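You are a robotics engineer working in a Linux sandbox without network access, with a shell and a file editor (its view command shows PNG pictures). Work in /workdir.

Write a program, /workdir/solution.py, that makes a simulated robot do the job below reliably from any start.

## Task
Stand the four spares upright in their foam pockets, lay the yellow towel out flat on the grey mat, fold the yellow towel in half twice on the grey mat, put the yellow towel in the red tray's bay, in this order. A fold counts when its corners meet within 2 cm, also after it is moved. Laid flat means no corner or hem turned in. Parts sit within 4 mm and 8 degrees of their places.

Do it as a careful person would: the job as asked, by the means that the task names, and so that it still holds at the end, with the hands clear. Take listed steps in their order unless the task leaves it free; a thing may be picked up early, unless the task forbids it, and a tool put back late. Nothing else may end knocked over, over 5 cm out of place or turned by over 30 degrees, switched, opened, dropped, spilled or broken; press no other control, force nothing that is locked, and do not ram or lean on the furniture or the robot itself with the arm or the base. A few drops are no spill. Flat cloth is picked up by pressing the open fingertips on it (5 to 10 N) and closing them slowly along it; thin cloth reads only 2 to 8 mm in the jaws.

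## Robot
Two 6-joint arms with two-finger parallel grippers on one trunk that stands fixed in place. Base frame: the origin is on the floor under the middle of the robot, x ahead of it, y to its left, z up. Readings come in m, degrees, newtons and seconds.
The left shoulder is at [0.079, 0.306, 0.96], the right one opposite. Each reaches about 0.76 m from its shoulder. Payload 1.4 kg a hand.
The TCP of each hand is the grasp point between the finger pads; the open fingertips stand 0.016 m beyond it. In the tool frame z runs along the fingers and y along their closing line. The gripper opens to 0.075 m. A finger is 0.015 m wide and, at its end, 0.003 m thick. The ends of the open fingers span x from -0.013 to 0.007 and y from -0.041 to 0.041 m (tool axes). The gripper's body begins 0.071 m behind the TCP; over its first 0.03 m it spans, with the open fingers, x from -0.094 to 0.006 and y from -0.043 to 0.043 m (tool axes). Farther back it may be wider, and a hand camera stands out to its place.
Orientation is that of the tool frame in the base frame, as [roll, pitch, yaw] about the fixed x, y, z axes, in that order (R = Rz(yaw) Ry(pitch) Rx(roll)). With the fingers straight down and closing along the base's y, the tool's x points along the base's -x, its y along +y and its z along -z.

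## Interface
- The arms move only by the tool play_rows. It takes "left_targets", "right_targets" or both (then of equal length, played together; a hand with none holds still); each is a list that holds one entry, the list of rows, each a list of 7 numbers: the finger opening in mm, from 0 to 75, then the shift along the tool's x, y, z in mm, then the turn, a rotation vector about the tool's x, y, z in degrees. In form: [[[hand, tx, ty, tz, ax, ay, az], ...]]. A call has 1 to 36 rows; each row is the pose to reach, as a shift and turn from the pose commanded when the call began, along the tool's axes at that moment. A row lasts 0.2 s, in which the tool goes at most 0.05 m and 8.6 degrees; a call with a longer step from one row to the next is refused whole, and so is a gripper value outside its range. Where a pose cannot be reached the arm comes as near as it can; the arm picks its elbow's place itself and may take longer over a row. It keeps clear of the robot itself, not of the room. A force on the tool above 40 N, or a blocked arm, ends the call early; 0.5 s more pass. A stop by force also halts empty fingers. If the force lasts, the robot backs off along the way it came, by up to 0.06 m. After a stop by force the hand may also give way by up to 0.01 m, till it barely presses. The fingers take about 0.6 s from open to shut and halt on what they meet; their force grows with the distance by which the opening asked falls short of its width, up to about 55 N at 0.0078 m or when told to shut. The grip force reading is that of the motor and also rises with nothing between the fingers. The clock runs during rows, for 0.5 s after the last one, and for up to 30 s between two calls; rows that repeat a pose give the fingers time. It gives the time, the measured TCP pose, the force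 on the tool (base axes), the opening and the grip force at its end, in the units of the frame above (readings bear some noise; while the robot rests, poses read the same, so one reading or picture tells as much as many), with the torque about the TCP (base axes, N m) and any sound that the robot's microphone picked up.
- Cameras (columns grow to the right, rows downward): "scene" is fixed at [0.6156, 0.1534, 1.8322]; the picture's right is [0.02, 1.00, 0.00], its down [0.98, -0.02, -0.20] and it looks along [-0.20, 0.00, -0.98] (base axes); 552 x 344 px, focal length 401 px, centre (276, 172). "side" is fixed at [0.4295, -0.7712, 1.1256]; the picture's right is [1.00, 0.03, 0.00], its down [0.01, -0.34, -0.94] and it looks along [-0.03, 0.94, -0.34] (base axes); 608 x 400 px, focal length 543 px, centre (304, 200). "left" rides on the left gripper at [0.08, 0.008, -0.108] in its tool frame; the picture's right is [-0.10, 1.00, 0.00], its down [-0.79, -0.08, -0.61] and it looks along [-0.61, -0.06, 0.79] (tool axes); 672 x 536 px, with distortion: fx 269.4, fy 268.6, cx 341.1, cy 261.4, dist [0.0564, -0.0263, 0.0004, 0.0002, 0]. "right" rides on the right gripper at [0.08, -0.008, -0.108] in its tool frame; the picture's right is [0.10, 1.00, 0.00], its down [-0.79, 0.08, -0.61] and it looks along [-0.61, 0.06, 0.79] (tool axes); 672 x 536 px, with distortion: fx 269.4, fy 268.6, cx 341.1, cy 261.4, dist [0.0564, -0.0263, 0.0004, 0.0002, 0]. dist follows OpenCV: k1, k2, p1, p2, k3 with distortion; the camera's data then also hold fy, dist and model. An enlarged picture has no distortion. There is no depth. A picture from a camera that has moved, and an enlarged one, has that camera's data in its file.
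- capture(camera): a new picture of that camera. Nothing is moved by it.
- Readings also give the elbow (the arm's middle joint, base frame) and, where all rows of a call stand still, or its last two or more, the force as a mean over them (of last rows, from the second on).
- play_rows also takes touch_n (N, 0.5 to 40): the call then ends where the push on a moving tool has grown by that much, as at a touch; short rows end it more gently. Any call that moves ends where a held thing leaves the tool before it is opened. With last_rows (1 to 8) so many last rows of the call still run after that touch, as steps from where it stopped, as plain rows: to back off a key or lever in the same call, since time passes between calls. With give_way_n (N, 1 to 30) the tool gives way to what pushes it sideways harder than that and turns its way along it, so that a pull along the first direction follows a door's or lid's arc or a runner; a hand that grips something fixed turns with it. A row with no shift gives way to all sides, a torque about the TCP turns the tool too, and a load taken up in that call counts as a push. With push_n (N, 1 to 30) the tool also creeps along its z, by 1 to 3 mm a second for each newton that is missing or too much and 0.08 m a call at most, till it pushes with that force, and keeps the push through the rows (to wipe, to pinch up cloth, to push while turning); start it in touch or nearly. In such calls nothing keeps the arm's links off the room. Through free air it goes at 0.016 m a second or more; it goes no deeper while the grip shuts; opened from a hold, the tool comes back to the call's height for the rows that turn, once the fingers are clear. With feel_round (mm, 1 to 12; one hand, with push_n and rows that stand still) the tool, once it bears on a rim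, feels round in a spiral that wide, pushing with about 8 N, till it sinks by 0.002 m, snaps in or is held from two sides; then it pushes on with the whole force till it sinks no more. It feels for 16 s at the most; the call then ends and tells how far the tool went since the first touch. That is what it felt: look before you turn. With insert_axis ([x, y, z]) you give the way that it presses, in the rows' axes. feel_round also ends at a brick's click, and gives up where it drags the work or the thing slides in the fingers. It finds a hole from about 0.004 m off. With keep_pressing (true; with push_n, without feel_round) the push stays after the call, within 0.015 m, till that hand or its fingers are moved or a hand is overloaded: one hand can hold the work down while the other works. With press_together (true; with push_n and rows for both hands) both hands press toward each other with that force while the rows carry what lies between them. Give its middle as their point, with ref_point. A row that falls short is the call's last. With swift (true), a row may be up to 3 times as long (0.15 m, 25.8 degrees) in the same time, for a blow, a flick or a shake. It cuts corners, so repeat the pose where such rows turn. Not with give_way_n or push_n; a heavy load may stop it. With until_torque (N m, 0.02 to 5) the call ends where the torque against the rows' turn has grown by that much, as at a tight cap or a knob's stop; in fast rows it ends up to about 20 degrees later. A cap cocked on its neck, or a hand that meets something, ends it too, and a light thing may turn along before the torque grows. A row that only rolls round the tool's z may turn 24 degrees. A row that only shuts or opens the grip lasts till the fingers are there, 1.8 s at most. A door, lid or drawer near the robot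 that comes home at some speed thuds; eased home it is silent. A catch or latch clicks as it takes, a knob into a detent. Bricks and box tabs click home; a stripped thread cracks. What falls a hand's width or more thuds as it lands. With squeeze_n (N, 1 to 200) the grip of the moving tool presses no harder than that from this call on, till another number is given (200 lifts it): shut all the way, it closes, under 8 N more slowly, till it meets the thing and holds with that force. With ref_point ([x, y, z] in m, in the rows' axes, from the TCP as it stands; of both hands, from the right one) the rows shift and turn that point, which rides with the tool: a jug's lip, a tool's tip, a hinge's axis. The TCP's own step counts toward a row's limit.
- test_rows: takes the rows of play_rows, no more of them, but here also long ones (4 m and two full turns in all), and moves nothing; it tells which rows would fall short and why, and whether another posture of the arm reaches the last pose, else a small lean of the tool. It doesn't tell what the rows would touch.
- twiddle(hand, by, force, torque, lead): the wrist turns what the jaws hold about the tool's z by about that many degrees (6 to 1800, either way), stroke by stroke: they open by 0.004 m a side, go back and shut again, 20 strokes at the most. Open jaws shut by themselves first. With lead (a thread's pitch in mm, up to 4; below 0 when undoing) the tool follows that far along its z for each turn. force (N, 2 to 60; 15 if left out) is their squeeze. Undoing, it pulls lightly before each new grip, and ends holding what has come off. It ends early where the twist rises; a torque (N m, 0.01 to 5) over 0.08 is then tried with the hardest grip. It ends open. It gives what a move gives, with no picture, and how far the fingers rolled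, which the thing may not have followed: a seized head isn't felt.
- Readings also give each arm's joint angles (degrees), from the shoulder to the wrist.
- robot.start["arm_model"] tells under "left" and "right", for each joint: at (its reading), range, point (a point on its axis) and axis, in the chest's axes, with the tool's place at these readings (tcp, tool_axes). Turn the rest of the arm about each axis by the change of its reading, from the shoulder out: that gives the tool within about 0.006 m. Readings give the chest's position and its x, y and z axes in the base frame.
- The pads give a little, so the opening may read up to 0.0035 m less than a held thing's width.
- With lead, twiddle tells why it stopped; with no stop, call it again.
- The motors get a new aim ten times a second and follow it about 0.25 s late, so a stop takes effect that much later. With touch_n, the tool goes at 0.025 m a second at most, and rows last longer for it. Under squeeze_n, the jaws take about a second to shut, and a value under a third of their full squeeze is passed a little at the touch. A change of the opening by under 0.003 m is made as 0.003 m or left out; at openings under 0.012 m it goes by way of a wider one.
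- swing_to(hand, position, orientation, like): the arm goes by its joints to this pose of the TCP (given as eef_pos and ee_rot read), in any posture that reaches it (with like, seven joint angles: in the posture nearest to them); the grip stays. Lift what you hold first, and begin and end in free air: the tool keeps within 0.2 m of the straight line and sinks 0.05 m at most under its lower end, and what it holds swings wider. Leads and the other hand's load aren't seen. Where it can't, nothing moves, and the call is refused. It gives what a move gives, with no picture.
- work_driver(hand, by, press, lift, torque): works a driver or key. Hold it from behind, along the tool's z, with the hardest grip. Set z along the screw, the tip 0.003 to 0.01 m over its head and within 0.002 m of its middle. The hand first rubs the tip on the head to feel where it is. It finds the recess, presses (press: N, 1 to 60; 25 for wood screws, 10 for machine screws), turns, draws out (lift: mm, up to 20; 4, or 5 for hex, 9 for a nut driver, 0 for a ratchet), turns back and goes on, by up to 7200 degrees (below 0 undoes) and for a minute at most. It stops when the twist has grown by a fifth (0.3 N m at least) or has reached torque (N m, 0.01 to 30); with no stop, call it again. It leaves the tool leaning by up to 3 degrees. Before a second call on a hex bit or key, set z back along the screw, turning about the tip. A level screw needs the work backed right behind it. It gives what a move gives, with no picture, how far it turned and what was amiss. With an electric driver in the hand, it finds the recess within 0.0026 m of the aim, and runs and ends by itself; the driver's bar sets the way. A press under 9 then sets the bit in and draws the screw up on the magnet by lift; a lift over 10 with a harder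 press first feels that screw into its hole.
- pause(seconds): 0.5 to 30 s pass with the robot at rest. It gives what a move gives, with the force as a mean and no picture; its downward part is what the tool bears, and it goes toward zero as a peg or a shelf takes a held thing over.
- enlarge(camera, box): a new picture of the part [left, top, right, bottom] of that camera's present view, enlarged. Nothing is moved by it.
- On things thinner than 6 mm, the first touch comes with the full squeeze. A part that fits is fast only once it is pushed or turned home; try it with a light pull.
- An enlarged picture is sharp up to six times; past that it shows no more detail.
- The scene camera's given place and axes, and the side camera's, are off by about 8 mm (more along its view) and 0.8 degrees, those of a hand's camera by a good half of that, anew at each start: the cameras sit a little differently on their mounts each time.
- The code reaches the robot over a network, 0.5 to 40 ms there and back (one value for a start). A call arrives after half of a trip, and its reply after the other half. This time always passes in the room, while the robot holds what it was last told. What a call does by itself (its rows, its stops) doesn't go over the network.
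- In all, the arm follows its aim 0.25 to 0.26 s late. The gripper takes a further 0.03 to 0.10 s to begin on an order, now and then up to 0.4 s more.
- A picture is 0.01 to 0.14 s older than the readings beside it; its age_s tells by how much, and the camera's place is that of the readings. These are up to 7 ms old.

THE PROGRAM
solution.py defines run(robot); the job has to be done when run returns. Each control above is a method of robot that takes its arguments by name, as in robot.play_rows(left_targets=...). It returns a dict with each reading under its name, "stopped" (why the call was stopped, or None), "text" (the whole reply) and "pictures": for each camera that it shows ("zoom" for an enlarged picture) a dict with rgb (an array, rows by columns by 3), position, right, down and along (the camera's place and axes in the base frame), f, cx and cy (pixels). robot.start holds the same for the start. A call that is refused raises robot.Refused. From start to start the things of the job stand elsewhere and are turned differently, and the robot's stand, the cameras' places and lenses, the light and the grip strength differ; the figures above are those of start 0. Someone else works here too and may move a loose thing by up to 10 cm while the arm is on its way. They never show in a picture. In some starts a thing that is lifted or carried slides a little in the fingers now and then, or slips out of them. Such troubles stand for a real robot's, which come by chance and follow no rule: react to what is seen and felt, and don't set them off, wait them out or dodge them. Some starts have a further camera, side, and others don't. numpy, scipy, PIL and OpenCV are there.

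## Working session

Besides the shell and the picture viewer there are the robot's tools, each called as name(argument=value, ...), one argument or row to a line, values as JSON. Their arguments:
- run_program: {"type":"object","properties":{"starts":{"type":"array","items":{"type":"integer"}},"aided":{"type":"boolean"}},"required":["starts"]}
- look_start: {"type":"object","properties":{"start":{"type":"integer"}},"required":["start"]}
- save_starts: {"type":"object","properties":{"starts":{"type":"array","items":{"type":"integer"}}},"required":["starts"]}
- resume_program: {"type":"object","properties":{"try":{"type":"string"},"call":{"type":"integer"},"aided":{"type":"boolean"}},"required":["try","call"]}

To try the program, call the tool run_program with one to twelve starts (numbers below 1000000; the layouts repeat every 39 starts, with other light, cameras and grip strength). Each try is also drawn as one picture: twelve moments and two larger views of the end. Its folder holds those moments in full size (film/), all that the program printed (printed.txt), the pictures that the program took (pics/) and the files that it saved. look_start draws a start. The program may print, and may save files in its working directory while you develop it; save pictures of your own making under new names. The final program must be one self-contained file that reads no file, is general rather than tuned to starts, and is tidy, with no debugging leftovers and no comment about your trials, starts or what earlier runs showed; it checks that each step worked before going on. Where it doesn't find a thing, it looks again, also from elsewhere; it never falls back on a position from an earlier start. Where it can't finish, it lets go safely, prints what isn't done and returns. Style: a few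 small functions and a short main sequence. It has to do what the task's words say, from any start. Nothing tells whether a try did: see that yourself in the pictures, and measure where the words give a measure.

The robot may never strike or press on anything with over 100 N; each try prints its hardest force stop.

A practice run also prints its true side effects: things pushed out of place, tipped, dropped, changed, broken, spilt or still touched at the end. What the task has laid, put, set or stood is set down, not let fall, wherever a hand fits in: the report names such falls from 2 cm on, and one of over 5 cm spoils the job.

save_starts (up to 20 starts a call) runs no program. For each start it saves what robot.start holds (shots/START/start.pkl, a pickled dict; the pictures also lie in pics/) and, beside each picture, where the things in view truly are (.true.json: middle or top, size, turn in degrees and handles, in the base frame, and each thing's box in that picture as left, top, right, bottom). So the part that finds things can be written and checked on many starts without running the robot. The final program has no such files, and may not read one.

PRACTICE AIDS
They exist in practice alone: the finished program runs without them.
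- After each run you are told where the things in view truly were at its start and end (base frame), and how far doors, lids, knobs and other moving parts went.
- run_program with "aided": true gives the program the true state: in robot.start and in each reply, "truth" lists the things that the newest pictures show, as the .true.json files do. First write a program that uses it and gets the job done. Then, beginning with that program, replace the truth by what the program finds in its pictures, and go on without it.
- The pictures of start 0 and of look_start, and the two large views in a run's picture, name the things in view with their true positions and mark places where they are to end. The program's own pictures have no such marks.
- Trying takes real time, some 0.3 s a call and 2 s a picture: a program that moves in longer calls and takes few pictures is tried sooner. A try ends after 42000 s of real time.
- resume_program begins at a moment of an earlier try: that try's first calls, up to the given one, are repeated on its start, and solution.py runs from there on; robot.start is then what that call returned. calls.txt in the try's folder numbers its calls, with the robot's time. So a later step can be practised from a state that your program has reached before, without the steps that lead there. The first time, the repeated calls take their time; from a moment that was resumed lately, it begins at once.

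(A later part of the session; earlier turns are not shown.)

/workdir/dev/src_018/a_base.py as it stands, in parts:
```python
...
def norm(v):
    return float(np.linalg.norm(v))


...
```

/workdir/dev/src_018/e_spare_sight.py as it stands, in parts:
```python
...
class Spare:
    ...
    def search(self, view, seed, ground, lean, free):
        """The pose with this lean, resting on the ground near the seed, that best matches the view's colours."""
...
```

run_program(
  starts=[0,1,2,6,7,9,16,17,19,4,13,14],
  aided=true,
)

```text
start 0: the program ran to its end; ended at 326 s after 194 calls; force stops 0; side effects: none; picture: runs/018_start0/film.png
truly, at the start (base frame, m): small solder reel middle [0.343, 0.429, 0.761], turned 60.0 degrees; flux jar middle [0.615, 0.39, 0.757], turned 69.0 degrees; crimp box middle [0.456, 0.547, 0.757], turned -122.0 degrees; white run capacitor middle [0.383, 0.524, 0.772], turned 54.0 degrees; yellow towel middle [0.476, 0.171, 0.758], its own corners [[0.492, 0.258, 0.738], [0.549, 0.165, 0.739], [0.512, 0.021, 0.738], [0.528, 0.234, 0.765]], 26% lying open; grey mat top [0.54, 0.185, 0.735], turned -90.0 degrees; red tray's bay top [0.557, -0.145, 0.739], turned -90.0 degrees; narrow spares board middle [0.495, 0.47, 0.739], turned -90.0 degrees; red call-out tray middle [0.515, -0.145, 0.75], turned -90.0 degrees
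truly, at the end (base frame, m): small solder reel middle [0.349, 0.437, 0.761], turned 60.0 degrees; flux jar middle [0.636, 0.391, 0.757], turned 63.0 degrees; crimp box middle [0.456, 0.547, 0.757], turned -121.0 degrees; white run capacitor middle [0.383, 0.524, 0.772], turned 54.0 degrees; yellow towel middle [0.503, 0.198, 0.738], its own corners [[0.354, 0.017, 0.738], [0.63, 0.007, 0.738], [0.654, 0.368, 0.75], [0.384, 0.393, 0.738]], 100% lying open; grey mat top [0.54, 0.185, 0.735], turned -90.0 degrees; red tray's bay top [0.557, -0.145, 0.739], turned -90.0 degrees; red call-out tray middle [0.515, -0.145, 0.75], turned -90.0 degrees; narrow spares board middle [0.495, 0.47, 0.739], turned -90.0 degrees

start 1: the program ran to its end; ended at 260 s after 168 calls; force stops 0; side effects: none; picture: runs/018_start1/film.png
truly, at the start (base frame, m): small solder reel middle [0.298, 0.396, 0.761], turned -142.0 degrees; flux jar middle [0.591, 0.357, 0.757], turned -177.0 degrees; crimp box middle [0.485, 0.395, 0.76], turned -100.0 degrees; white run capacitor middle [0.586, 0.46, 0.772], turned -178.0 degrees; yellow towel middle [0.426, 0.121, 0.758], its own corners [[0.442, 0.208, 0.738], [0.499, 0.115, 0.739], [0.462, -0.029, 0.738], [0.478, 0.184, 0.765]], 26% lying open; grey mat top [0.49, 0.135, 0.735], turned -90.0 degrees; red tray's bay top [0.507, -0.195, 0.739], turned -90.0 degrees; red call-out tray middle [0.465, -0.195, 0.75], turned -90.0 degrees; narrow spares board middle [0.445, 0.432, 0.739], turned -88.0 degrees
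truly, at the end (base frame, m): small solder reel middle [0.298, 0.396, 0.761], turned -142.0 degrees; flux jar middle [0.591, 0.357, 0.757], turned -177.0 degrees; crimp box middle [0.485, 0.395, 0.76], turned -100.0 degrees; white run capacitor middle [0.586, 0.46, 0.772], turned -178.0 degrees; yellow towel middle [0.493, -0.184, 0.752], its own corners [[0.593, -0.237, 0.742], [0.588, -0.23, 0.748], [0.594, -0.23, 0.753], [0.57, -0.256, 0.754]], 28% lying open; grey mat top [0.49, 0.135, 0.735], turned -90.0 degrees; red tray's bay top [0.507, -0.195, 0.739], turned -90.0 degrees; red call-out tray middle [0.465, -0.195, 0.75], turned -90.0 degrees; narrow spares board middle [0.445, 0.432, 0.739], turned -88.0 degrees

start 2: the program ran to its end; ended at 309 s after 192 calls; force stops 0; side effects: none; picture: runs/018_start2/film.png
truly, at the start (base frame, m): small solder reel middle [0.307, 0.483, 0.761], turned 177.0 degrees; flux jar middle [0.338, 0.59, 0.757], turned -53.0 degrees; crimp box middle [0.485, 0.467, 0.76], turned 26.0 degrees; white run capacitor middle [0.479, 0.536, 0.772], turned -145.0 degrees; yellow towel middle [0.426, 0.221, 0.758], its own corners [[0.442, 0.308, 0.738], [0.499, 0.215, 0.739], [0.462, 0.071, 0.738], [0.478, 0.284, 0.765]], 26% lying open; grey mat top [0.49, 0.235, 0.735], turned -90.0 degrees; red tray's bay top [0.507, -0.095, 0.739], turned -90.0 degrees; red call-out tray middle [0.465, -0.095, 0.75], turned -90.0 degrees; narrow spares board middle [0.454, 0.516, 0.739], turned -87.0 degrees
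truly, at the end (base frame, m): small solder reel middle [0.307, 0.483, 0.761], turned 177.0 degrees; flux jar middle [0.338, 0.59, 0.757], turned -53.0 degrees; crimp box middle [0.485, 0.467, 0.76], turned 26.0 degrees; white run capacitor middle [0.479, 0.536, 0.772], turned -145.0 degrees; yellow towel middle [0.397, -0.22, 0.764], its own corners [[0.435, -0.233, 0.739], [0.498, -0.153, 0.742], [0.474, -0.141, 0.742], [0.469, -0.202, 0.765]], 29% lying open; grey mat top [0.49, 0.235, 0.735], turned -90.0 degrees; red tray's bay top [0.507, -0.095, 0.739], turned -90.0 degrees; red call-out tray middle [0.465, -0.095, 0.75], turned -90.0 degrees; narrow spares board middle [0.454, 0.516, 0.739], turned -87.0 degrees

start 6: the program ran to its end; ended at 306 s after 185 calls; force stops 0; side effects: none; picture: runs/018_start6/film.png
truly, at the start (base frame, m): small solder reel middle [0.376, 0.415, 0.761], turned -134.0 degrees; flux jar middle [0.261, 0.469, 0.761], turned 152.0 degrees; crimp box middle [0.39, 0.512, 0.76], turned 140.0 degrees; white run capacitor middle [0.541, 0.468, 0.772], turned 127.0 degrees; yellow towel middle [0.376, 0.171, 0.758], its own corners [[0.392, 0.258, 0.738], [0.449, 0.165, 0.739], [0.412, 0.021, 0.738], [0.428, 0.234, 0.765]], 26% lying open; grey mat top [0.44, 0.185, 0.735], turned -90.0 degrees; red tray's bay top [0.457, -0.145, 0.739], turned -90.0 degrees; red call-out tray middle [0.415, -0.145, 0.75], turned -90.0 degrees; narrow spares board middle [0.397, 0.476, 0.739], turned -85.0 degrees
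truly, at the end (base frame, m): small solder reel middle [0.373, 0.426, 0.761], turned -128.0 degrees; flux jar middle [0.261, 0.469, 0.761], turned 152.0 degrees; crimp box middle [0.39, 0.512, 0.76], turned 140.0 degrees; white run capacitor middle [0.541, 0.468, 0.772], turned 127.0 degrees; yellow towel middle [0.441, -0.132, 0.755], its own corners [[0.462, -0.221, 0.742], [0.574, -0.129, 0.756], [0.564, -0.134, 0.742], [0.515, -0.191, 0.746]], 29% lying open; grey mat top [0.44, 0.185, 0.735], turned -90.0 degrees; red tray's bay top [0.457, -0.145, 0.739], turned -90.0 degrees; red call-out tray middle [0.415, -0.145, 0.75], turned -90.0 degrees; narrow spares board middle [0.397, 0.476, 0.739], turned -85.0 degrees; insulating tape middle [0.65, -0.54, 0.969], turned 0.0 degrees

start 7: the program ran to its end; ended at 394 s after 237 calls; force stops 0; side effects: none; picture: runs/018_start7/film.png
truly, at the start (base frame, m): small solder reel middle [0.651, 0.466, 0.761], turned 94.0 degrees; flux jar middle [0.463, 0.398, 0.761], turned -51.0 degrees; crimp box middle [0.562, 0.502, 0.76], turned -57.0 degrees; white run capacitor middle [0.497, 0.563, 0.75], turned 4.0 degrees; yellow towel middle [0.476, 0.171, 0.758], its own corners [[0.492, 0.258, 0.738], [0.549, 0.165, 0.739], [0.512, 0.021, 0.738], [0.528, 0.234, 0.765]], 26% lying open; grey mat top [0.54, 0.185, 0.735], turned -90.0 degrees; red tray's bay top [0.557, -0.145, 0.739], turned -90.0 degrees; red call-out tray middle [0.515, -0.145, 0.75], turned -90.0 degrees; narrow spares board middle [0.495, 0.458, 0.739], turned -85.0 degrees
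truly, at the end (base frame, m): small solder reel middle [0.651, 0.466, 0.761], turned 94.0 degrees; flux jar middle [0.465, 0.406, 0.761], turned -47.0 degrees; crimp box middle [0.562, 0.502, 0.76], turned -57.0 degrees; white run capacitor middle [0.497, 0.563, 0.75], turned 4.0 degrees; yellow towel middle [0.588, -0.151, 0.752], its own corners [[0.673, -0.219, 0.756], [0.689, -0.17, 0.742], [0.683, -0.179, 0.75], [0.685, -0.189, 0.747]], 29% lying open; grey mat top [0.54, 0.185, 0.735], turned -90.0 degrees; red tray's bay top [0.557, -0.145, 0.739], turned -90.0 degrees; red call-out tray middle [0.515, -0.145, 0.75], turned -90.0 degrees

start 9: the program ran to its end; ended at 303 s after 191 calls; force stops 0; side effects: none; picture: runs/018_start9/film.png
truly, at the start (base frame, m): small solder reel middle [0.246, 0.474, 0.761], turned 13.0 degrees; flux jar middle [0.343, 0.463, 0.761], turned 143.0 degrees; crimp box middle [0.494, 0.369, 0.76], turned 7.0 degrees; white run capacitor middle [0.373, 0.39, 0.772], turned -50.0 degrees; yellow towel middle [0.326, 0.121, 0.758], its own corners [[0.342, 0.208, 0.738], [0.399, 0.115, 0.739], [0.362, -0.029, 0.738], [0.378, 0.184, 0.765]], 26% lying open; grey mat top [0.39, 0.135, 0.735], turned -90.0 degrees; red tray's bay top [0.407, -0.195, 0.739], turned -90.0 degrees; narrow spares board middle [0.339, 0.429, 0.739], turned -89.0 degrees; red call-out tray middle [0.365, -0.195, 0.75], turned -90.0 degrees
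truly, at the end (base frame, m): small solder reel middle [0.246, 0.474, 0.761], turned 13.0 degrees; flux jar middle [0.343, 0.463, 0.761], turned 143.0 degrees; crimp box middle [0.494, 0.37, 0.76], turned 9.0 degrees; white run capacitor middle [0.368, 0.404, 0.772], turned -47.0 degrees; yellow towel middle [0.433, -0.214, 0.752], its own corners [[0.49, -0.304, 0.742], [0.527, -0.272, 0.753], [0.518, -0.276, 0.747], [0.506, -0.293, 0.745]], 28% lying open; grey mat top [0.39, 0.135, 0.735], turned -90.0 degrees; red tray's bay top [0.407, -0.195, 0.739], turned -90.0 degrees; red call-out tray middle [0.365, -0.195, 0.75], turned -90.0 degrees; narrow spares board middle [0.339, 0.429, 0.739], turned -89.0 degrees; insulating tape middle [0.6, -0.59, 0.969], turned 0.0 degrees

start 16: the program ran to its end; ended at 261 s after 171 calls; force stops 0; side effects: none; picture: runs/018_start16/film.png
truly, at the start (base frame, m): small solder reel middle [0.497, 0.517, 0.761], turned -17.0 degrees; flux jar middle [0.349, 0.554, 0.757], turned 129.0 degrees; crimp box middle [0.318, 0.459, 0.76], turned -91.0 degrees; white run capacitor middle [0.551, 0.46, 0.772], turned -41.0 degrees; yellow towel middle [0.376, 0.171, 0.758], its own corners [[0.392, 0.258, 0.738], [0.449, 0.165, 0.739], [0.412, 0.021, 0.738], [0.428, 0.234, 0.765]], 26% lying open; grey mat top [0.44, 0.185, 0.735], turned -90.0 degrees; red tray's bay top [0.457, -0.145, 0.739], turned -90.0 degrees; red call-out tray middle [0.415, -0.145, 0.75], turned -90.0 degrees; narrow spares board middle [0.394, 0.477, 0.739], turned -88.0 degrees
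truly, at the end (base frame, m): small solder reel middle [0.497, 0.517, 0.761], turned -17.0 degrees; flux jar middle [0.349, 0.554, 0.757], turned 129.0 degrees; crimp box middle [0.318, 0.459, 0.76], turned -91.0 degrees; white run capacitor middle [0.551, 0.46, 0.772], turned -41.0 degrees; yellow towel middle [0.478, -0.149, 0.751], its own corners [[0.562, -0.22, 0.754], [0.583, -0.194, 0.754], [0.577, -0.201, 0.746], [0.568, -0.206, 0.742]], 28% lying open; grey mat top [0.44, 0.185, 0.735], turned -90.0 degrees; red tray's bay top [0.457, -0.145, 0.739], turned -90.0 degrees; red call-out tray middle [0.415, -0.145, 0.75], turned -90.0 degrees; narrow spares board middle [0.394, 0.477, 0.739], turned -88.0 degrees; insulating tape middle [0.65, -0.54, 0.969], turned 0.0 degrees

start 17: the program ran to its end; ended at 335 s after 207 calls; force stops 0; side effects: none; picture: runs/018_start17/film.png
truly, at the start (base frame, m): small solder reel middle [0.346, 0.368, 0.761], turned -161.0 degrees; flux jar middle [0.529, 0.301, 0.758], turned -14.0 degrees; crimp box middle [0.533, 0.392, 0.76], turned -19.0 degrees; white run capacitor middle [0.462, 0.396, 0.772], turned -94.0 degrees; yellow towel middle [0.476, 0.071, 0.758], its own corners [[0.492, 0.158, 0.738], [0.549, 0.065, 0.739], [0.512, -0.079, 0.738], [0.528, 0.134, 0.765]], 26% lying open; grey mat top [0.54, 0.085, 0.735], turned -90.0 degrees; red tray's bay top [0.557, -0.245, 0.739], turned -90.0 degrees; narrow spares board middle [0.501, 0.375, 0.739], turned -87.0 degrees; red call-out tray middle [0.515, -0.245, 0.75], turned -90.0 degrees
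truly, at the end (base frame, m): small solder reel middle [0.346, 0.368, 0.761], turned -161.0 degrees; flux jar middle [0.53, 0.3, 0.758], turned -14.0 degrees; crimp box middle [0.533, 0.392, 0.76], turned -19.0 degrees; white run capacitor middle [0.462, 0.396, 0.772], turned -94.0 degrees; yellow towel middle [0.578, -0.262, 0.752], its own corners [[0.672, -0.327, 0.744], [0.674, -0.309, 0.75], [0.684, -0.297, 0.754], [0.658, -0.334, 0.75]], 28% lying open; grey mat top [0.54, 0.085, 0.735], turned -90.0 degrees; red tray's bay top [0.557, -0.245, 0.739], turned -90.0 degrees; red call-out tray middle [0.515, -0.245, 0.75], turned -90.0 degrees

start 19: the program ran to its end; ended at 340 s after 208 calls; force stops 0; side effects: none; picture: runs/018_start19/film.png
truly, at the start (base frame, m): small solder reel middle [0.441, 0.374, 0.761], turned -160.0 degrees; flux jar middle [0.205, 0.498, 0.757], turned 9.0 degrees; crimp box middle [0.275, 0.359, 0.76], turned 126.0 degrees; white run capacitor middle [0.436, 0.461, 0.772], turned -180.0 degrees; yellow towel middle [0.326, 0.121, 0.758], its own corners [[0.342, 0.208, 0.738], [0.399, 0.115, 0.739], [0.362, -0.029, 0.738], [0.378, 0.184, 0.765]], 26% lying open; grey mat top [0.39, 0.135, 0.735], turned -90.0 degrees; red tray's bay top [0.407, -0.195, 0.739], turned -90.0 degrees; narrow spares board middle [0.344, 0.423, 0.739], turned -88.0 degrees; red call-out tray middle [0.365, -0.195, 0.75], turned -90.0 degrees; blue t-shirt middle [0.526, 0.617, 0.781], its own corners (two of the hem, then the upper outer ends) [[0.569, 0.715, 0.737], [0.55, 0.683, 0.736], [0.486, 0.714, 0.766], [0.5, 0.713, 0.739]], the middle of its top edge [0.505, 0.558, 0.814], 12% lying open
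truly, at the end (base frame, m): small solder reel middle [0.443, 0.379, 0.761], turned -160.0 degrees; flux jar middle [0.205, 0.498, 0.757], turned 9.0 degrees; crimp box middle [0.275, 0.359, 0.76], turned 127.0 degrees; white run capacitor middle [0.436, 0.461, 0.772], turned -180.0 degrees; yellow towel middle [0.409, -0.201, 0.751], its own corners [[0.469, -0.285, 0.75], [0.514, -0.243, 0.753], [0.504, -0.262, 0.748], [0.49, -0.282, 0.742]], 28% lying open; grey mat top [0.39, 0.135, 0.735], turned -90.0 degrees; red tray's bay top [0.407, -0.195, 0.739], turned -90.0 degrees; red call-out tray middle [0.365, -0.195, 0.75], turned -90.0 degrees; narrow spares board middle [0.344, 0.423, 0.739], turned -88.0 degrees; insulating tape middle [0.6, -0.59, 0.969], turned 0.0 degrees

start 4: the program ran to its end; ended at 252 s after 162 calls; force stops 0; side effects: none; picture: runs/018_start4/film.png
truly, at the start (base frame, m): small solder reel middle [0.53, 0.345, 0.758], turned -34.0 degrees; flux jar middle [0.271, 0.464, 0.757], turned 104.0 degrees; crimp box middle [0.321, 0.373, 0.76], turned -99.0 degrees; white run capacitor middle [0.334, 0.48, 0.772], turned -112.0 degrees; yellow towel middle [0.426, 0.121, 0.758], its own corners [[0.442, 0.208, 0.738], [0.499, 0.115, 0.739], [0.462, -0.029, 0.738], [0.478, 0.184, 0.765]], 26% lying open; grey mat top [0.49, 0.135, 0.735], turned -90.0 degrees; red tray's bay top [0.507, -0.195, 0.739], turned -90.0 degrees; narrow spares board middle [0.445, 0.42, 0.739], turned -90.0 degrees; red call-out tray middle [0.465, -0.195, 0.75], turned -90.0 degrees
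truly, at the end (base frame, m): small solder reel middle [0.33, -0.111, 0.758], turned 167.0 degrees; flux jar middle [0.329, -0.164, 0.758], turned 16.0 degrees; crimp box middle [0.33, -0.223, 0.757], turned 91.0 degrees; white run capacitor middle [0.329, -0.277, 0.769], turned 131.0 degrees; yellow towel middle [0.426, 0.121, 0.757], its own corners [[0.442, 0.208, 0.738], [0.499, 0.115, 0.739], [0.462, -0.029, 0.738], [0.479, 0.184, 0.765]], 26% lying open; grey mat top [0.49, 0.135, 0.735], turned -90.0 degrees; red tray's bay top [0.507, -0.195, 0.739], turned -90.0 degrees; red call-out tray middle [0.465, -0.195, 0.75], turned -90.0 degrees; narrow spares board middle [0.445, 0.42, 0.739], turned -90.0 degrees

start 13: the program ran to its end; ended at 265 s after 177 calls; force stops 0; side effects: none; picture: runs/018_start13/film.png
truly, at the start (base frame, m): small solder reel middle [0.363, 0.382, 0.761], turned 0.0 degrees; flux jar middle [0.354, 0.32, 0.761], turned 161.0 degrees; crimp box middle [0.597, 0.293, 0.757], turned -68.0 degrees; white run capacitor middle [0.476, 0.473, 0.75], turned 4.0 degrees; yellow towel middle [0.476, 0.071, 0.758], its own corners [[0.492, 0.158, 0.738], [0.549, 0.065, 0.739], [0.512, -0.079, 0.738], [0.528, 0.134, 0.765]], 26% lying open; grey mat top [0.54, 0.085, 0.735], turned -90.0 degrees; red tray's bay top [0.557, -0.245, 0.739], turned -90.0 degrees; red call-out tray middle [0.515, -0.245, 0.75], turned -90.0 degrees; narrow spares board middle [0.502, 0.365, 0.739], turned -87.0 degrees
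truly, at the end (base frame, m): small solder reel middle [0.381, -0.158, 0.758], turned -6.0 degrees; flux jar middle [0.381, -0.212, 0.758], turned 26.0 degrees; crimp box middle [0.38, -0.27, 0.757], turned -90.0 degrees; white run capacitor middle [0.38, -0.325, 0.769], turned -124.0 degrees; yellow towel middle [0.476, 0.071, 0.757], its own corners [[0.492, 0.158, 0.738], [0.549, 0.065, 0.739], [0.512, -0.079, 0.738], [0.529, 0.134, 0.765]], 26% lying open; grey mat top [0.54, 0.085, 0.735], turned -90.0 degrees; red tray's bay top [0.558, -0.244, 0.739], turned -90.0 degrees; red call-out tray middle [0.516, -0.244, 0.75], turned -90.0 degrees

start 14: the program ran to its end; ended at 257 s after 161 calls; force stops 0; side effects: none; picture: runs/018_start14/film.png
truly, at the start (base frame, m): small solder reel middle [0.343, 0.455, 0.761], turned 37.0 degrees; flux jar middle [0.229, 0.564, 0.761], turned 179.0 degrees; crimp box middle [0.297, 0.59, 0.758], turned -174.0 degrees; white run capacitor middle [0.459, 0.476, 0.772], turned -3.0 degrees; yellow towel middle [0.326, 0.221, 0.758], its own corners [[0.342, 0.308, 0.738], [0.399, 0.215, 0.739], [0.362, 0.071, 0.738], [0.378, 0.284, 0.765]], 26% lying open; grey mat top [0.39, 0.235, 0.735], turned -90.0 degrees; red tray's bay top [0.407, -0.095, 0.739], turned -90.0 degrees; red call-out tray middle [0.365, -0.095, 0.75], turned -90.0 degrees; narrow spares board middle [0.369, 0.518, 0.739], turned -88.0 degrees
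truly, at the end (base frame, m): small solder reel middle [0.23, -0.014, 0.758], turned -61.0 degrees; flux jar middle [0.228, -0.067, 0.758], turned 35.0 degrees; crimp box middle [0.231, -0.124, 0.757], turned 90.0 degrees; white run capacitor middle [0.229, -0.179, 0.769], turned -103.0 degrees; yellow towel middle [0.326, 0.221, 0.758], its own corners [[0.342, 0.308, 0.738], [0.399, 0.215, 0.739], [0.362, 0.071, 0.738], [0.378, 0.284, 0.765]], 26% lying open; grey mat top [0.39, 0.235, 0.735], turned -90.0 degrees; red tray's bay top [0.407, -0.096, 0.739], turned -90.0 degrees; insulating tape middle [0.6, -0.49, 0.969], turned 0.0 degrees; red call-out tray middle [0.365, -0.096, 0.75], turned -90.0 degrees; narrow spares board middle [0.369, 0.518, 0.739], turned -88.0 degrees; insulating tape middle [0.6, -0.57, 0.969], turned 0.0 degrees
```

```bash
cd /workdir && for s in 0 1 2 6 7 9 16 17 19; do echo == $s; grep -E "^(STEP|TROUBLE|folded|flat|STOW|END|STOP)" runs/018_start$s/log.txt | cut -c1-130 | tr '\n' '|' ; echo; done
```

```text
== 0
flat? [0.1583 0.2451] 21.1 0.238 0.1116 [1.2, 1.6, 1.9, 2.3] -0.0766 [ 0.0241 -0.0523  0.003 ]|STEP spread_towel 19.8|flat? [0.2806 0.3793] 0.8 1.006 0.0135 [0.6, 0.9, 1.0, 1.3] -0.027 [ 0.0098 -0.0109  0.003 ]|STEP fold_away 127.3|folded? [0.2 2.1] 0.948|STEP fold_across 161.8|folded? [34.6 50.7] 0.735|folded? [  37.6 -136.3] 0.735|flat? [0.1786 0.2447] -1.5 0.316 0.1271 [0.8, 0.9, 1.0, 1.7] -0.0146 [-0.0522  0.0749  0.003 ]|STEP spread_towel 189.6|flat? [0.2813 0.3778] -4.3 1.004 0.0107 [0.5, 0.8, 0.9, 1.6] -0.0387 [ 0.0291 -0.0058  0.003 ]|folded? [137.3 183.8] 0.961|END 326.2|
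== 1
flat? [0.1587 0.243 ] 22.8 0.23 0.148 [1.0, 1.4, 1.5, 1.6] -0.0763 [ 0.0082 -0.054   0.003 ]|STEP spread_towel 19.7|flat? [0.2785 0.3787] 3.6 1.005 0.0123 [0.7, 0.9, 0.9, 1.1] -0.0343 [0.0029 0.0031 0.003 ]|STEP fold_away 122.2|folded? [3.2 2.5] 0.932|STEP fold_across 157.7|folded? [-2.4 -3.2] 0.962|folded? [-2.4 -3.2] 0.962|STEP smooth 187.0|folded? [-1.3 -2. ] 0.938|STEP stow 204.2|STOW w 0.0178 {'at3': 0.0, 'tab3': 0.036, 'lean3': 0.2, 'goal3': 0.015}|folded? [20.9  3.9] 0.88|STOW outside -0.02474643562869648|STEP smooth 242.8|folded? [17.4  4.9] 0.887|END 259.9|
== 2
flat? [0.1568 0.2468] 20.0 0.237 0.1093 [1.3, 1.3, 1.7, 2.0] -0.0776 [ 0.0023 -0.0483  0.003 ]|STEP spread_towel 19.2|flat? [0.2771 0.3775] 1.1 0.929 0.0328 [0.9, 0.9, 1.0, 1.7] -0.0488 [0.0069 0.0046 0.003 ]|STEP spread_towel 132.5|flat? [0.2774 0.3812] 0.4 0.993 0.0156 [0.7, 1.0, 1.1, 1.2] -0.0502 [0.01   0.0064 0.003 ]|STEP fold_away 176.6|folded? [1.6 1.5] 0.937|STEP fold_across 212.4|folded? [-4.1 -1.9] 0.961|folded? [-4.1 -1.9] 0.961|STEP smooth 240.6|folded? [-3.2 -2.1] 0.967|STEP stow 257.0|STOW w 0.005 {'at3': 0.0, 'tab3': 0.036, 'lean3': 0.2, 'goal3': 0.015}|folded? [13.5 35.9] 0.731|STOW outside 0.10858434024281868|STEP smooth 292.7|folded? [29.7 26.6] 0.742|END 309.4|
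== 6
flat? [0.1595 0.2489] 19.2 0.241 0.1032 [1.1, 1.6, 1.7, 2.1] -0.0713 [-0.051  -0.0517  0.003 ]|STEP spread_towel 19.8|flat? [0.2787 0.3737] 3.9 0.912 0.0376 [0.8, 0.9, 1.5, 3.8] -0.0695 [ 0.0037 -0.0127  0.003 ]|STEP spread_towel 124.5|flat? [0.2785 0.3759] 2.4 0.993 0.0099 [0.6, 0.7, 0.8, 1.2] -0.0768 [-0.0003 -0.0051  0.003 ]|STEP fold_away 162.3|folded? [-1.2 -1.7] 0.963|STEP fold_across 202.5|folded? [-1.9 -2.1] 0.955|folded? [-1.9 -2.1] 0.955|STEP smooth 231.3|folded? [-1.6 -0.3] 0.944|STEP stow 247.9|STOW w 0.0039 {'at3': 0.0, 'tab3': 0.036, 'lean3': 0.2, 'goal3': 0.015}|folded? [47.2 24.1] 0.64|STOW outside 0.005654781405666082|STEP smooth 287.9|folded? [44.2 21.3] 0.709|END 305.5|
== 7
flat? [0.1515 0.2536] 16.3 0.236 0.0953 [1.4, 1.6, 2.3, 3.2] -0.0801 [ 0.0248 -0.0334  0.003 ]|STEP spread_towel 19.1|TROUBLE no second corner|flat? [0.2799 0.3786] 2.6 1.01 0.0122 [0.6, 0.9, 1.0, 1.1] -0.0287 [ 0.0159 -0.0119  0.003 ]|STEP fold_away 258.6|folded? [-0.3  9.9] 0.933|STEP fold_across 293.1|folded? [-4.8 -1.9] 0.965|folded? [-4.8 -1.9] 0.965|STEP smooth 323.8|folded? [-4.1  6.1] 0.933|STEP stow 341.0|STOW w 0.0071 {'at3': 0.0, 'tab3': 0.036, 'lean3': 0.2, 'goal3': 0.015}|folded? [18.6 14.9] 0.87|STOW outside -0.006772811640862811|STEP smooth 376.0|folded? [22.9 13.9] 0.86|END 394.2|
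== 9
flat? [0.1551 0.2471] 19.9 0.235 0.107 [1.2, 1.5, 2.1, 2.3] -0.0782 [-0.0847 -0.0512  0.003 ]|STEP spread_towel 18.7|flat? [0.2797 0.3786] -4.3 0.984 0.0148 [0.9, 0.9, 0.9, 1.1] -0.0069 [0.0234 0.0073 0.003 ]|STEP spread_towel 131.4|flat? [0.2787 0.3767] 3.0 0.99 0.0119 [0.7, 0.9, 0.9, 1.1] -0.0346 [0.0022 0.0063 0.003 ]|STEP fold_away 168.7|folded? [-1.6 -1.6] 0.962|STEP fold_across 203.5|folded? [-0.2 -4.5] 0.969|folded? [-0.2 -4.5] 0.969|STEP smooth 234.1|folded? [ 7. -4.] 0.939|STEP stow 251.8|STOW w 0.008 {'at3': 0.0, 'tab3': 0.036, 'lean3': 0.2, 'goal3': 0.015}|folded? [11.8 12.2] 0.888|STOW outside -0.020323444469375423|STEP smooth 285.8|folded? [ 8.  15.5] 0.908|END 303.1|
== 16
flat? [0.152  0.2533] 16.8 0.236 0.098 [1.6, 1.7, 2.4, 3.2] -0.0813 [-0.0522 -0.0501  0.003 ]|STEP spread_towel 20.9|flat? [0.2788 0.3822] -1.6 1.006 0.0113 [0.5, 0.8, 1.1, 1.2] -0.0636 [0.0058 0.0064 0.003 ]|STEP fold_away 126.8|folded? [0.5 3.7] 0.952|STEP fold_across 162.9|folded? [-1.5 -2. ] 0.963|folded? [-1.5 -2. ] 0.963|STEP smooth 190.8|folded? [-1.5  0.9] 0.961|STEP stow 207.6|STOW w 0.0085 {'at3': 0.0, 'tab3': 0.036, 'lean3': 0.2, 'goal3': 0.015}|folded? [5.7 9.7] 0.919|STOW outside -0.020681905874824477|STEP smooth 243.2|folded? [ 8.7 13.1] 0.902|END 260.5|
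== 17
flat? [0.1559 0.2447] 21.5 0.231 0.1132 [1.1, 1.5, 1.8, 2.1] -0.0781 [ 0.027 -0.053  0.003]|STEP spread_towel 19.0|flat? [0.2332 0.379 ] -8.2 0.652 0.0778 [0.6, 0.9, 1.1, 1.7] -0.0771 [ 0.0579 -0.0205  0.003 ]|STEP spread_towel 124.9|flat? [0.2834 0.377 ] 10.9 0.956 0.0231 [0.5, 0.7, 0.9, 1.1] -0.0236 [ 0.0326 -0.0123  0.003 ]|STEP spread_towel 164.5|flat? [0.2795 0.3757] -3.5 0.989 0.0108 [0.5, 0.7, 0.8, 1.1] -0.0161 [0.0078 0.0061 0.003 ]|STEP fold_away 202.8|folded? [-1.9  0.1] 0.96|STEP fold_across 236.7|folded? [-5.6  0.8] 0.923|folded? [-5.6  0.8] 0.923|STEP smooth 266.4|folded? [-2.5  1.4] 0.904|STEP stow 284.6|STOW w 0.0084 {'at3': 0.0, 'tab3': 0.036, 'lean3': 0.2, 'goal3': 0.015}|folded? [ 2.  10.9] 0.907|STOW outside -0.028686454847563284|STEP smooth 320.3|END Traceback (most recent call last):|END 334.5|
== 19
flat? [0.152  0.2547] 15.5 0.237 0.0932 [1.3, 1.7, 2.3, 2.8] -0.0765 [-0.084  -0.0475  0.003 ]|STEP spread_towel 20.3|flat? [0.285  0.3793] -2.6 1.003 0.013 [0.8, 0.9, 0.9, 1.2] -0.0166 [ 0.023  -0.0047  0.003 ]|STEP fold_away 205.4|folded? [3.3 2.5] 0.931|STEP fold_across 239.9|folded? [-3.2 -2.1] 0.959|folded? [-3.2 -2.1] 0.959|STEP smooth 269.8|folded? [-2.3 -0.4] 0.954|STEP stow 287.6|STOW w 0.008 {'at3': 0.0, 'tab3': 0.036, 'lean3': 0.2, 'goal3': 0.015}|folded? [ 0.5 17.4] 0.916|STOW outside -0.021175936227319087|STEP smooth 321.8|folded? [ 7.1 17.8] 0.891|END 339.9|
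```

```bash
cd /workdir && cat > dev/fl2.py <<'E'
import sys,re,ast,numpy as np,itertools
for d in sys.argv[1:]:
    print('==',d); on=False
    for l in open(f'runs/{d}/log.txt'):
        if l.startswith('STEP'):
            on='spread' not in l; print(' ',l.strip()) if on else None
        elif on and l.startswith(('GLANCE','TOWEL')):
            m=re.search(r'\[\[.*?\]\]',l)
            if not m: continue
            C=np.array(ast.literal_eval(m.group(0))); D=sorted(round(float(np.linalg.norm(C[i]-C[j]))) for i,j in itertools.combinations(range(4),2))
            tag=' '.join(l.split()[:3]) if l.startswith('GL') else ' '.join(l.split()[:3])+' '+l[l.index('box'):l.index('at')]
            print('    ',tag.ljust(40),m.group(0).replace(' ','').ljust(64),D[:2] if D[-1]>150 else D[-1],l[m.end():].strip()[:60] if l.startswith('GL') else '')
        elif on and l.startswith(('STOW w','TROUBLE','   beneath','pinch','STOP','   hem','   lean')): print('    ',l.strip()[:110])
E
python3 dev/fl2.py 018_start1 018_start16 018_start9 018_start17
```

```text
== 018_start1
  STEP fold_away 122.2
     pinch left [-193, 185, 0] [0.9981 0.0624 0.    ] 0.0 True 0.018 pitch 0 lean 7
     pinch right [-173, -162, 0] [0.9981 0.0624 0.    ] 0.0 True 0.018 pitch 0 lean 7
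     hem 0.0 0.5
     hem -0.5 0.51
     GLANCE closed 135.0                      [[76,216,12],[-189,202,4],[-166,-176,5],[100,-149,3]]            [265, 267] {'left': ([-185, 186, 4], 0.008), 'right': ([-165, -162, 4],
     GLANCE drawn 139.4                       [[-44,205,4],[-248,202,144],[-245,-166,141],[-46,-161,3]]        [242, 247] {'left': ([-246, 189, 142], 0.0024), 'right': ([-244, -155, 
     GLANCE arched 143.1                      [[-44,205,4],[-104,212,69],[-71,-161,37],[-47,-161,3]]           [42, 89] {'left': ([-105, 196, 71], 0.0021), 'right': ([-74, -151, 38
     beneath left 3.9
     beneath right -0.9
     GLANCE placed 146.5                      [[-41,206,3],[-59,212,14],[-55,-164,13],[-41,-163,3]]            [17, 22] {'left': ([-57, 197, 14], 0.0021), 'right': ([-56, -151, 15]
     lean [np.float64(28.0), np.float64(15.0)]
     GLANCE let go                            [[-39,207,4],[-55,210,11],[-46,-161,14],[-40,-162,3]]            [13, 18] {}
     TOWEL 38 157.7 box [144. 384.]           [[-39,207,4],[-55,210,11],[-46,-161,14],[-40,-162,3]]            [13, 18] 
  STEP fold_across 157.7
     pinch left [-93, -167, 0] [0.0034 1.     0.    ] 0.14 True 0.024 pitch 8 lean 14
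     hem 0.5 0.49
     GLANCE closed 170.2                      [[-41,205,4],[-57,206,11],[-40,-152,26],[-41,-164,3]]            [17, 26] {'left': ([-88, -151, 9], 0.0059)}
     GLANCE arched 176.5                      [[-41,205,4],[-56,206,11],[-44,190,43],[-44,157,50]]             67 {'left': ([-92, 170, 46], 0.0056)}
     beneath left -5.2
     GLANCE placed 179.1                      [[-41,206,4],[-57,207,10],[-47,203,14],[-63,173,46]]             58 {'left': ([-92, 186, 20], 0.0059)}
     lean [np.float64(41.0)]
     GLANCE let go                            [[-42,207,4],[-58,209,10],[-46,205,12],[-44,189,31]]             33 {}
     TOWEL 45 187.0 box [142. 191.]           [[-42,207,4],[-58,209,10],[-46,205,12],[-44,189,31]]             33 
  STEP smooth 187.0
     GLANCE pressed 197.0                     [[-16,227,4],[-32,230,12],[-21,225,19],[-22,210,28]]             30 {'left': ([-61, 191, 12], 0.0)}
     TOWEL 47 204.2 box [143. 192.]           [[-16,227,4],[-32,230,10],[-20,226,12],[-18,212,27]]             28 
  STEP stow 204.2
     pinch right [-96, 42, 0] [0.0583 0.9983 0.    ] 0.2 True 0.036 pitch 0 lean 29
     hem 5.0 0.4
     GLANCE closed 216.2                      [[-17,226,4],[-32,229,10],[-20,225,12],[-18,208,26]]             30 {'right': ([-89, 72, 8], 0.0178)}
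     STOW w 0.0178 {'at3': 0.0, 'tab3': 0.036, 'lean3': 0.2, 'goal3': 0.015}
     GLANCE hanging 226.9                     [[132,-358,45],[134,-350,59],[138,-347,66],[164,-369,93]]        59 {'right': ([117, -329, 226], 0.0098)}
     GLANCE placed 231.1                      [[123,-367,7],[117,-361,13],[124,-359,18],[102,-386,25]]         36 {'right': ([-40, -332, 26], 0.0095)}
     TOWEL 55 242.8 box [198. 165.]           [[108,-371,7],[103,-365,13],[110,-364,18],[86,-390,25]]          36 
  STEP smooth 242.8
     GLANCE pressed 250.8                     [[108,-371,7],[103,-365,12],[110,-364,18],[83,-384,6]]           36 {'right': ([84, -393, 8], 0.0)}
     TOWEL 58 256.3 box [199. 161.]           [[108,-371,7],[103,-364,13],[109,-364,18],[85,-390,19]]          35 
     GLANCE rest 259.9                        [[108,-371,7],[103,-364,13],[109,-364,18],[85,-390,19]]          35 {}
== 018_start16
  STEP fold_away 126.8
     pinch left [-113, 202, 0] [ 0.9996 -0.0275  0.    ] 0.0 True 0.018 pitch 0 lean 7
     pinch right [-123, -148, 0] [ 0.9996 -0.0275  0.    ] 0.0 True 0.018 pitch 0 lean 7
     hem 0.0 0.5
     hem -1.5 0.53
     GLANCE closed 141.6                      [[146,-170,8],[-118,-165,6],[-107,217,1],[155,201,12]]           [263, 264] {'left': ([-105, 203, 5], 0.0019), 'right': ([-118, -151, 3]
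     GLANCE drawn 146.1                       [[11,-166,8],[-185,-170,142],[-192,204,133],[10,201,12]]         [235, 237] {'left': ([-184, 191, 143], 0.0019), 'right': ([-184, -158, 
     GLANCE arched 149.4                      [[10,-166,8],[-17,-170,37],[-18,204,28],[9,201,12]]              [32, 40] {'left': ([-10, 191, 36], 0.0019), 'right': ([-15, -154, 39]
     beneath left 1.4
     beneath right -0.8
     GLANCE placed 152.1                      [[11,-167,6],[-5,-171,15],[-8,206,7],[11,202,10]]                [19, 20] {'left': ([0, 193, 11], 0.0019), 'right': ([-4, -158, 15], 0
     lean [np.float64(25.0), np.float64(13.0)]
     GLANCE let go                            [[12,-170,6],[9,-165,12],[-1,209,9],[15,206,8]]                  [8, 16] {}
     TOWEL 40 162.9 box [142. 385.]           [[12,-170,6],[9,-165,12],[-1,209,9],[15,206,8]]                  [8, 16] 
  STEP fold_across 162.9
     pinch left [-39, -170, 0] [0.0068 1.     0.    ] 0.0 True 0.024 pitch 0 lean 14
     hem 0.5 0.49
     GLANCE closed 174.9                      [[13,-159,3],[12,-162,11],[0,205,9],[15,202,8]]                  [9, 15] {'left': ([-32, -155, 7], 0.0059)}
     GLANCE arched 181.2                      [[8,152,58],[16,184,50],[0,205,9],[15,202,8]]                    73 {'left': ([-33, 172, 49], 0.0059)}
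     beneath left -5.2
     GLANCE placed 183.1                      [[0,185,43],[13,199,24],[1,206,9],[15,203,7]]                    43 {'left': ([-35, 187, 20], 0.0059)}
     lean [np.float64(40.0)]
     GLANCE let go                            [[10,190,25],[13,204,16],[1,208,9],[15,204,6]]                   26 {}
     TOWEL 47 190.8 box [142. 192.]           [[10,190,25],[13,204,16],[1,208,9],[15,204,6]]                   26 
  STEP smooth 190.8
     GLANCE pressed 200.8                     [[29,209,20],[29,220,16],[19,224,9],[32,220,8]]                  21 {'left': ([-1, 192, 12], 0.0)}
     TOWEL 49 207.6 box [142. 195.]           [[30,209,21],[30,220,15],[19,224,9],[32,221,7]]                  22 
  STEP stow 207.6
     pinch right [-47, 38, 0] [0.054  0.9985 0.    ] 0.34 True 0.036 pitch 8 lean 29
     hem 0.5 0.49
     GLANCE closed 221.1                      [[32,209,22],[29,226,15],[19,226,9],[31,225,6]]                  25 {'right': ([-38, 66, 12], 0.0089)}
     STOW w 0.0085 {'at3': 0.0, 'tab3': 0.036, 'lean3': 0.2, 'goal3': 0.015}
     GLANCE hanging 231.6                     [[134,-377,79],[137,-354,42],[125,-362,40],[120,-367,39]]        44 {'right': ([118, -327, 233], 0.0081)}
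     GLANCE placed 235.8                      [[106,-385,20],[127,-360,19],[121,-367,11],[112,-373,8]]         33 {'right': ([-51, -331, 24], 0.0081)}
     TOWEL 57 243.2 box [204. 150.]           [[106,-385,20],[127,-361,19],[121,-367,11],[112,-374,8]]         32 
  STEP smooth 243.2
     GLANCE pressed 251.4                     [[122,-404,24],[143,-379,21],[139,-385,13],[130,-390,6]]         33 {'right': ([99, -377, 15], 0.0)}
     TOWEL 60 256.8 box [207. 153.]           [[124,-404,19],[145,-378,19],[139,-385,11],[130,-390,7]]         33 
     GLANCE rest 260.5                        [[124,-404,19],[145,-378,19],[139,-385,11],[130,-390,7]]         33 {}
== 018_start9
  STEP fold_away 168.7
     pinch left [-99, 187, 0] [0.9986 0.052  0.    ] 0.0 True 0.018 pitch 0 lean 7
     pinch right [-78, -157, 0] [0.9986 0.052  0.    ] 0.0 True 0.018 pitch 0 lean 7
     hem -0.5 0.51
     hem -1.0 0.52
     GLANCE closed 182.2                      [[188,-158,10],[-73,-168,6],[-95,204,4],[173,207,7]]             [261, 268] {'left': ([-91, 188, 3], 0.0086), 'right': ([-71, -155, 4], 
     GLANCE drawn 186.7                       [[42,-170,10],[-154,-163,141],[-154,201,142],[44,198,7]]         [236, 240] {'left': ([-152, 185, 142], 0.0026), 'right': ([-153, -153, 
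     GLANCE arched 190.0                      [[42,-170,10],[18,-165,41],[19,202,37],[44,198,7]]               [39, 40] {'left': ([17, 185, 37], 0.0026), 'right': ([16, -158, 38], 
     beneath left 0.0
     beneath right -48.1
     GLANCE placed 192.7                      [[47,-171,2],[35,-165,15],[30,202,16],[44,199,7]]                [17, 19] {'left': ([28, 187, 15], 0.0026), 'right': ([33, -154, 15], 
     lean [np.float64(29.0), np.float64(18.0)]
     GLANCE let go                            [[43,-173,7],[41,-169,12],[37,202,9],[45,199,5]]                 [7, 9] {}
     TOWEL 42 203.5 box [139. 379.]           [[43,-173,7],[41,-169,12],[37,202,9],[45,199,5]]                 [7, 9] 
  STEP fold_across 203.5
     pinch left [-10, -174, 0] [-0.0009  1.      0.    ] 0.0 True 0.024 pitch 0 lean 14
     hem 2.0 0.46
     GLANCE closed 216.8                      [[44,-173,8],[43,-165,24],[35,196,10],[44,194,5]]                [10, 18] {'left': ([-8, -160, 12], 0.0038)}
     GLANCE arched 223.6                      [[46,169,41],[45,177,47],[35,196,10],[44,194,5]]                 45 {'left': ([-11, 166, 45], 0.0038)}
     beneath left -7.1
     GLANCE placed 226.1                      [[46,178,24],[44,188,27],[35,197,9],[43,195,3]]                  27 {'left': ([-6, 176, 23], 0.0042)}
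     lean [np.float64(41.0)]
     GLANCE let go                            [[47,179,19],[45,194,14],[35,197,9],[43,195,3]]                  24 {}
     TOWEL 49 234.1 box [144. 190.]           [[47,179,19],[45,194,14],[35,197,9],[43,195,3]]                  24 
  STEP smooth 234.1
     GLANCE pressed 244.5                     [[61,189,18],[53,204,14],[44,207,8],[52,205,3]]                  27 {'left': ([29, 180, 11], 0.0)}
     TOWEL 51 251.8 box [151. 190.]           [[63,190,17],[54,205,15],[44,207,9],[52,205,3]]                  27 
  STEP stow 251.8
     pinch right [-11, 19, 0] [0.0015 1.     0.    ] 0.1 True 0.036 pitch 0 lean 23
     hem 2.5 0.45
     GLANCE closed 263.7                      [[70,167,10],[53,205,16],[44,207,9],[52,204,4]]                  48 {'right': ([-12, 46, 11], 0.0083)}
     STOW w 0.008 {'at3': 0.0, 'tab3': 0.036, 'lean3': 0.2, 'goal3': 0.015}
     GLANCE hanging 274.5                     [[104,-411,96],[121,-377,42],[109,-385,41],[100,-401,44]]        66 {'right': ([114, -328, 226], 0.0077)}
     GLANCE placed 278.7                      [[81,-419,7],[114,-382,18],[105,-387,12],[95,-404,9]]            51 {'right': ([-39, -330, 27], 0.0077)}
     TOWEL 59 285.8 box [206. 156.]           [[78,-419,7],[113,-381,18],[104,-386,12],[94,-403,10]]           53 
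  STEP smooth 285.8
     GLANCE pressed 294.2                     [[100,-439,7],[136,-406,19],[128,-411,13],[116,-428,10]]         50 {'right': ([99, -373, 17], 0.0)}
     TOWEL 62 299.5 box [209. 152.]           [[100,-439,7],[137,-407,18],[128,-411,12],[116,-428,10]]         50 
     GLANCE rest 303.1                        [[100,-439,7],[137,-407,18],[128,-411,12],[116,-428,10]]         50 {}
== 018_start17
  STEP fold_away 202.8
     pinch left [-182, 200, 0] [ 0.9982 -0.0603  0.    ] 0.0 True 0.018 pitch 0 lean 7
     pinch right [-208, -142, 0] [ 0.9982 -0.0603  0.    ] 0.0 True 0.018 pitch 0 lean 7
     hem 0.5 0.49
     hem -0.5 0.51
     GLANCE closed 216.3                      [[84,204,9],[-175,213,5],[-206,-155,5],[64,-169,6]]              [259, 270] {'left': ([-173, 200, 3], 0.0088), 'right': ([-202, -142, 5]
     GLANCE drawn 220.8                       [[-67,205,8],[-269,198,145],[-272,-166,140],[-69,-165,6]]        [243, 244] {'left': ([-269, 187, 143], 0.0024), 'right': ([-269, -153, 
     GLANCE arched 224.2                      [[-67,205,8],[-92,203,37],[-93,-164,38],[-69,-165,6]]            [38, 40] {'left': ([-94, 193, 37], 0.0024), 'right': ([-95, -153, 37]
     beneath left 2.5
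     beneath right -0.4
     GLANCE placed 226.7                      [[-65,205,5],[-81,203,18],[-81,-167,15],[-69,-166,3]]            [17, 21] {'left': ([-82, 193, 18], 0.0024), 'right': ([-82, -153, 13]
     lean [np.float64(23.0), np.float64(17.0)]
     GLANCE let go                            [[-66,209,6],[-74,207,13],[-75,-164,13],[-73,-167,5]]            [9, 11] {}
     TOWEL 46 236.7 box [139. 381.]           [[-66,209,6],[-74,207,13],[-75,-164,13],[-73,-167,5]]            [9, 11] 
  STEP fold_across 236.7
     pinch left [-127, -169, 0] [0.0205 0.9998 0.    ] 0.42 True 0.024 pitch 24 lean 14
     hem -1.5 0.53
     GLANCE closed 248.9                      [[-67,202,6],[-79,195,13],[-75,-168,12],[-76,-172,5]]            [8, 16] {'left': ([-124, -158, 10], 0.0064)}
     GLANCE arched 255.5                      [[-67,202,5],[-78,196,12],[-80,190,29],[-74,169,27]]             40 {'left': ([-118, 169, 45], 0.005)}
     beneath left -4.8
     GLANCE placed 258.1                      [[-66,203,4],[-77,196,9],[-72,186,11],[-73,174,25]]              36 {'left': ([-115, 183, 20], 0.0056)}
     lean [np.float64(41.0)]
     GLANCE let go                            [[-67,204,5],[-78,199,10],[-77,195,25],[-73,183,31]]             34 {}
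     TOWEL 53 266.4 box [138. 195.]           [[-67,204,5],[-78,199,10],[-77,195,25],[-73,183,31]]             34 
  STEP smooth 266.4
     GLANCE pressed 277.1                     [[-44,222,5],[-54,219,11],[-51,218,21],[-50,205,29]]             30 {'left': ([-85, 187, 13], 0.0)}
     TOWEL 55 284.6 box [142. 195.]           [[-44,222,5],[-54,218,10],[-49,219,16],[-45,207,19]]             21 
  STEP stow 284.6
     pinch right [-120, 39, 0] [0.0489 0.9988 0.    ] 0.1 True 0.036 pitch 0 lean 23
     hem 9.0 0.32
     GLANCE closed 297.9                      [[-46,221,5],[-56,217,10],[-52,220,16],[-45,198,16]]             26 {'right': ([-115, 71, 10], 0.009)}
     STOW w 0.0084 {'at3': 0.0, 'tab3': 0.036, 'lean3': 0.2, 'goal3': 0.015}
     GLANCE hanging 308.7                     [[113,-374,53],[123,-359,62],[147,-347,64],[142,-382,100]]       56 {'right': ([119, -325, 232], 0.0078)}
     GLANCE placed 313.2                      [[106,-388,8],[107,-371,15],[117,-359,19],[93,-393,14]]          42 {'right': ([-45, -329, 29], 0.0078)}
     TOWEL 63 320.3 box [205. 146.]           [[105,-388,8],[107,-371,15],[117,-359,19],[90,-394,14]]          44 
  STEP smooth 320.3
     GLANCE pressed 328.6                     [[136,-410,9],[137,-393,17],[146,-381,22],[121,-418,17]]         45 {'right': ([98, -379, 19], 0.0)}
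```

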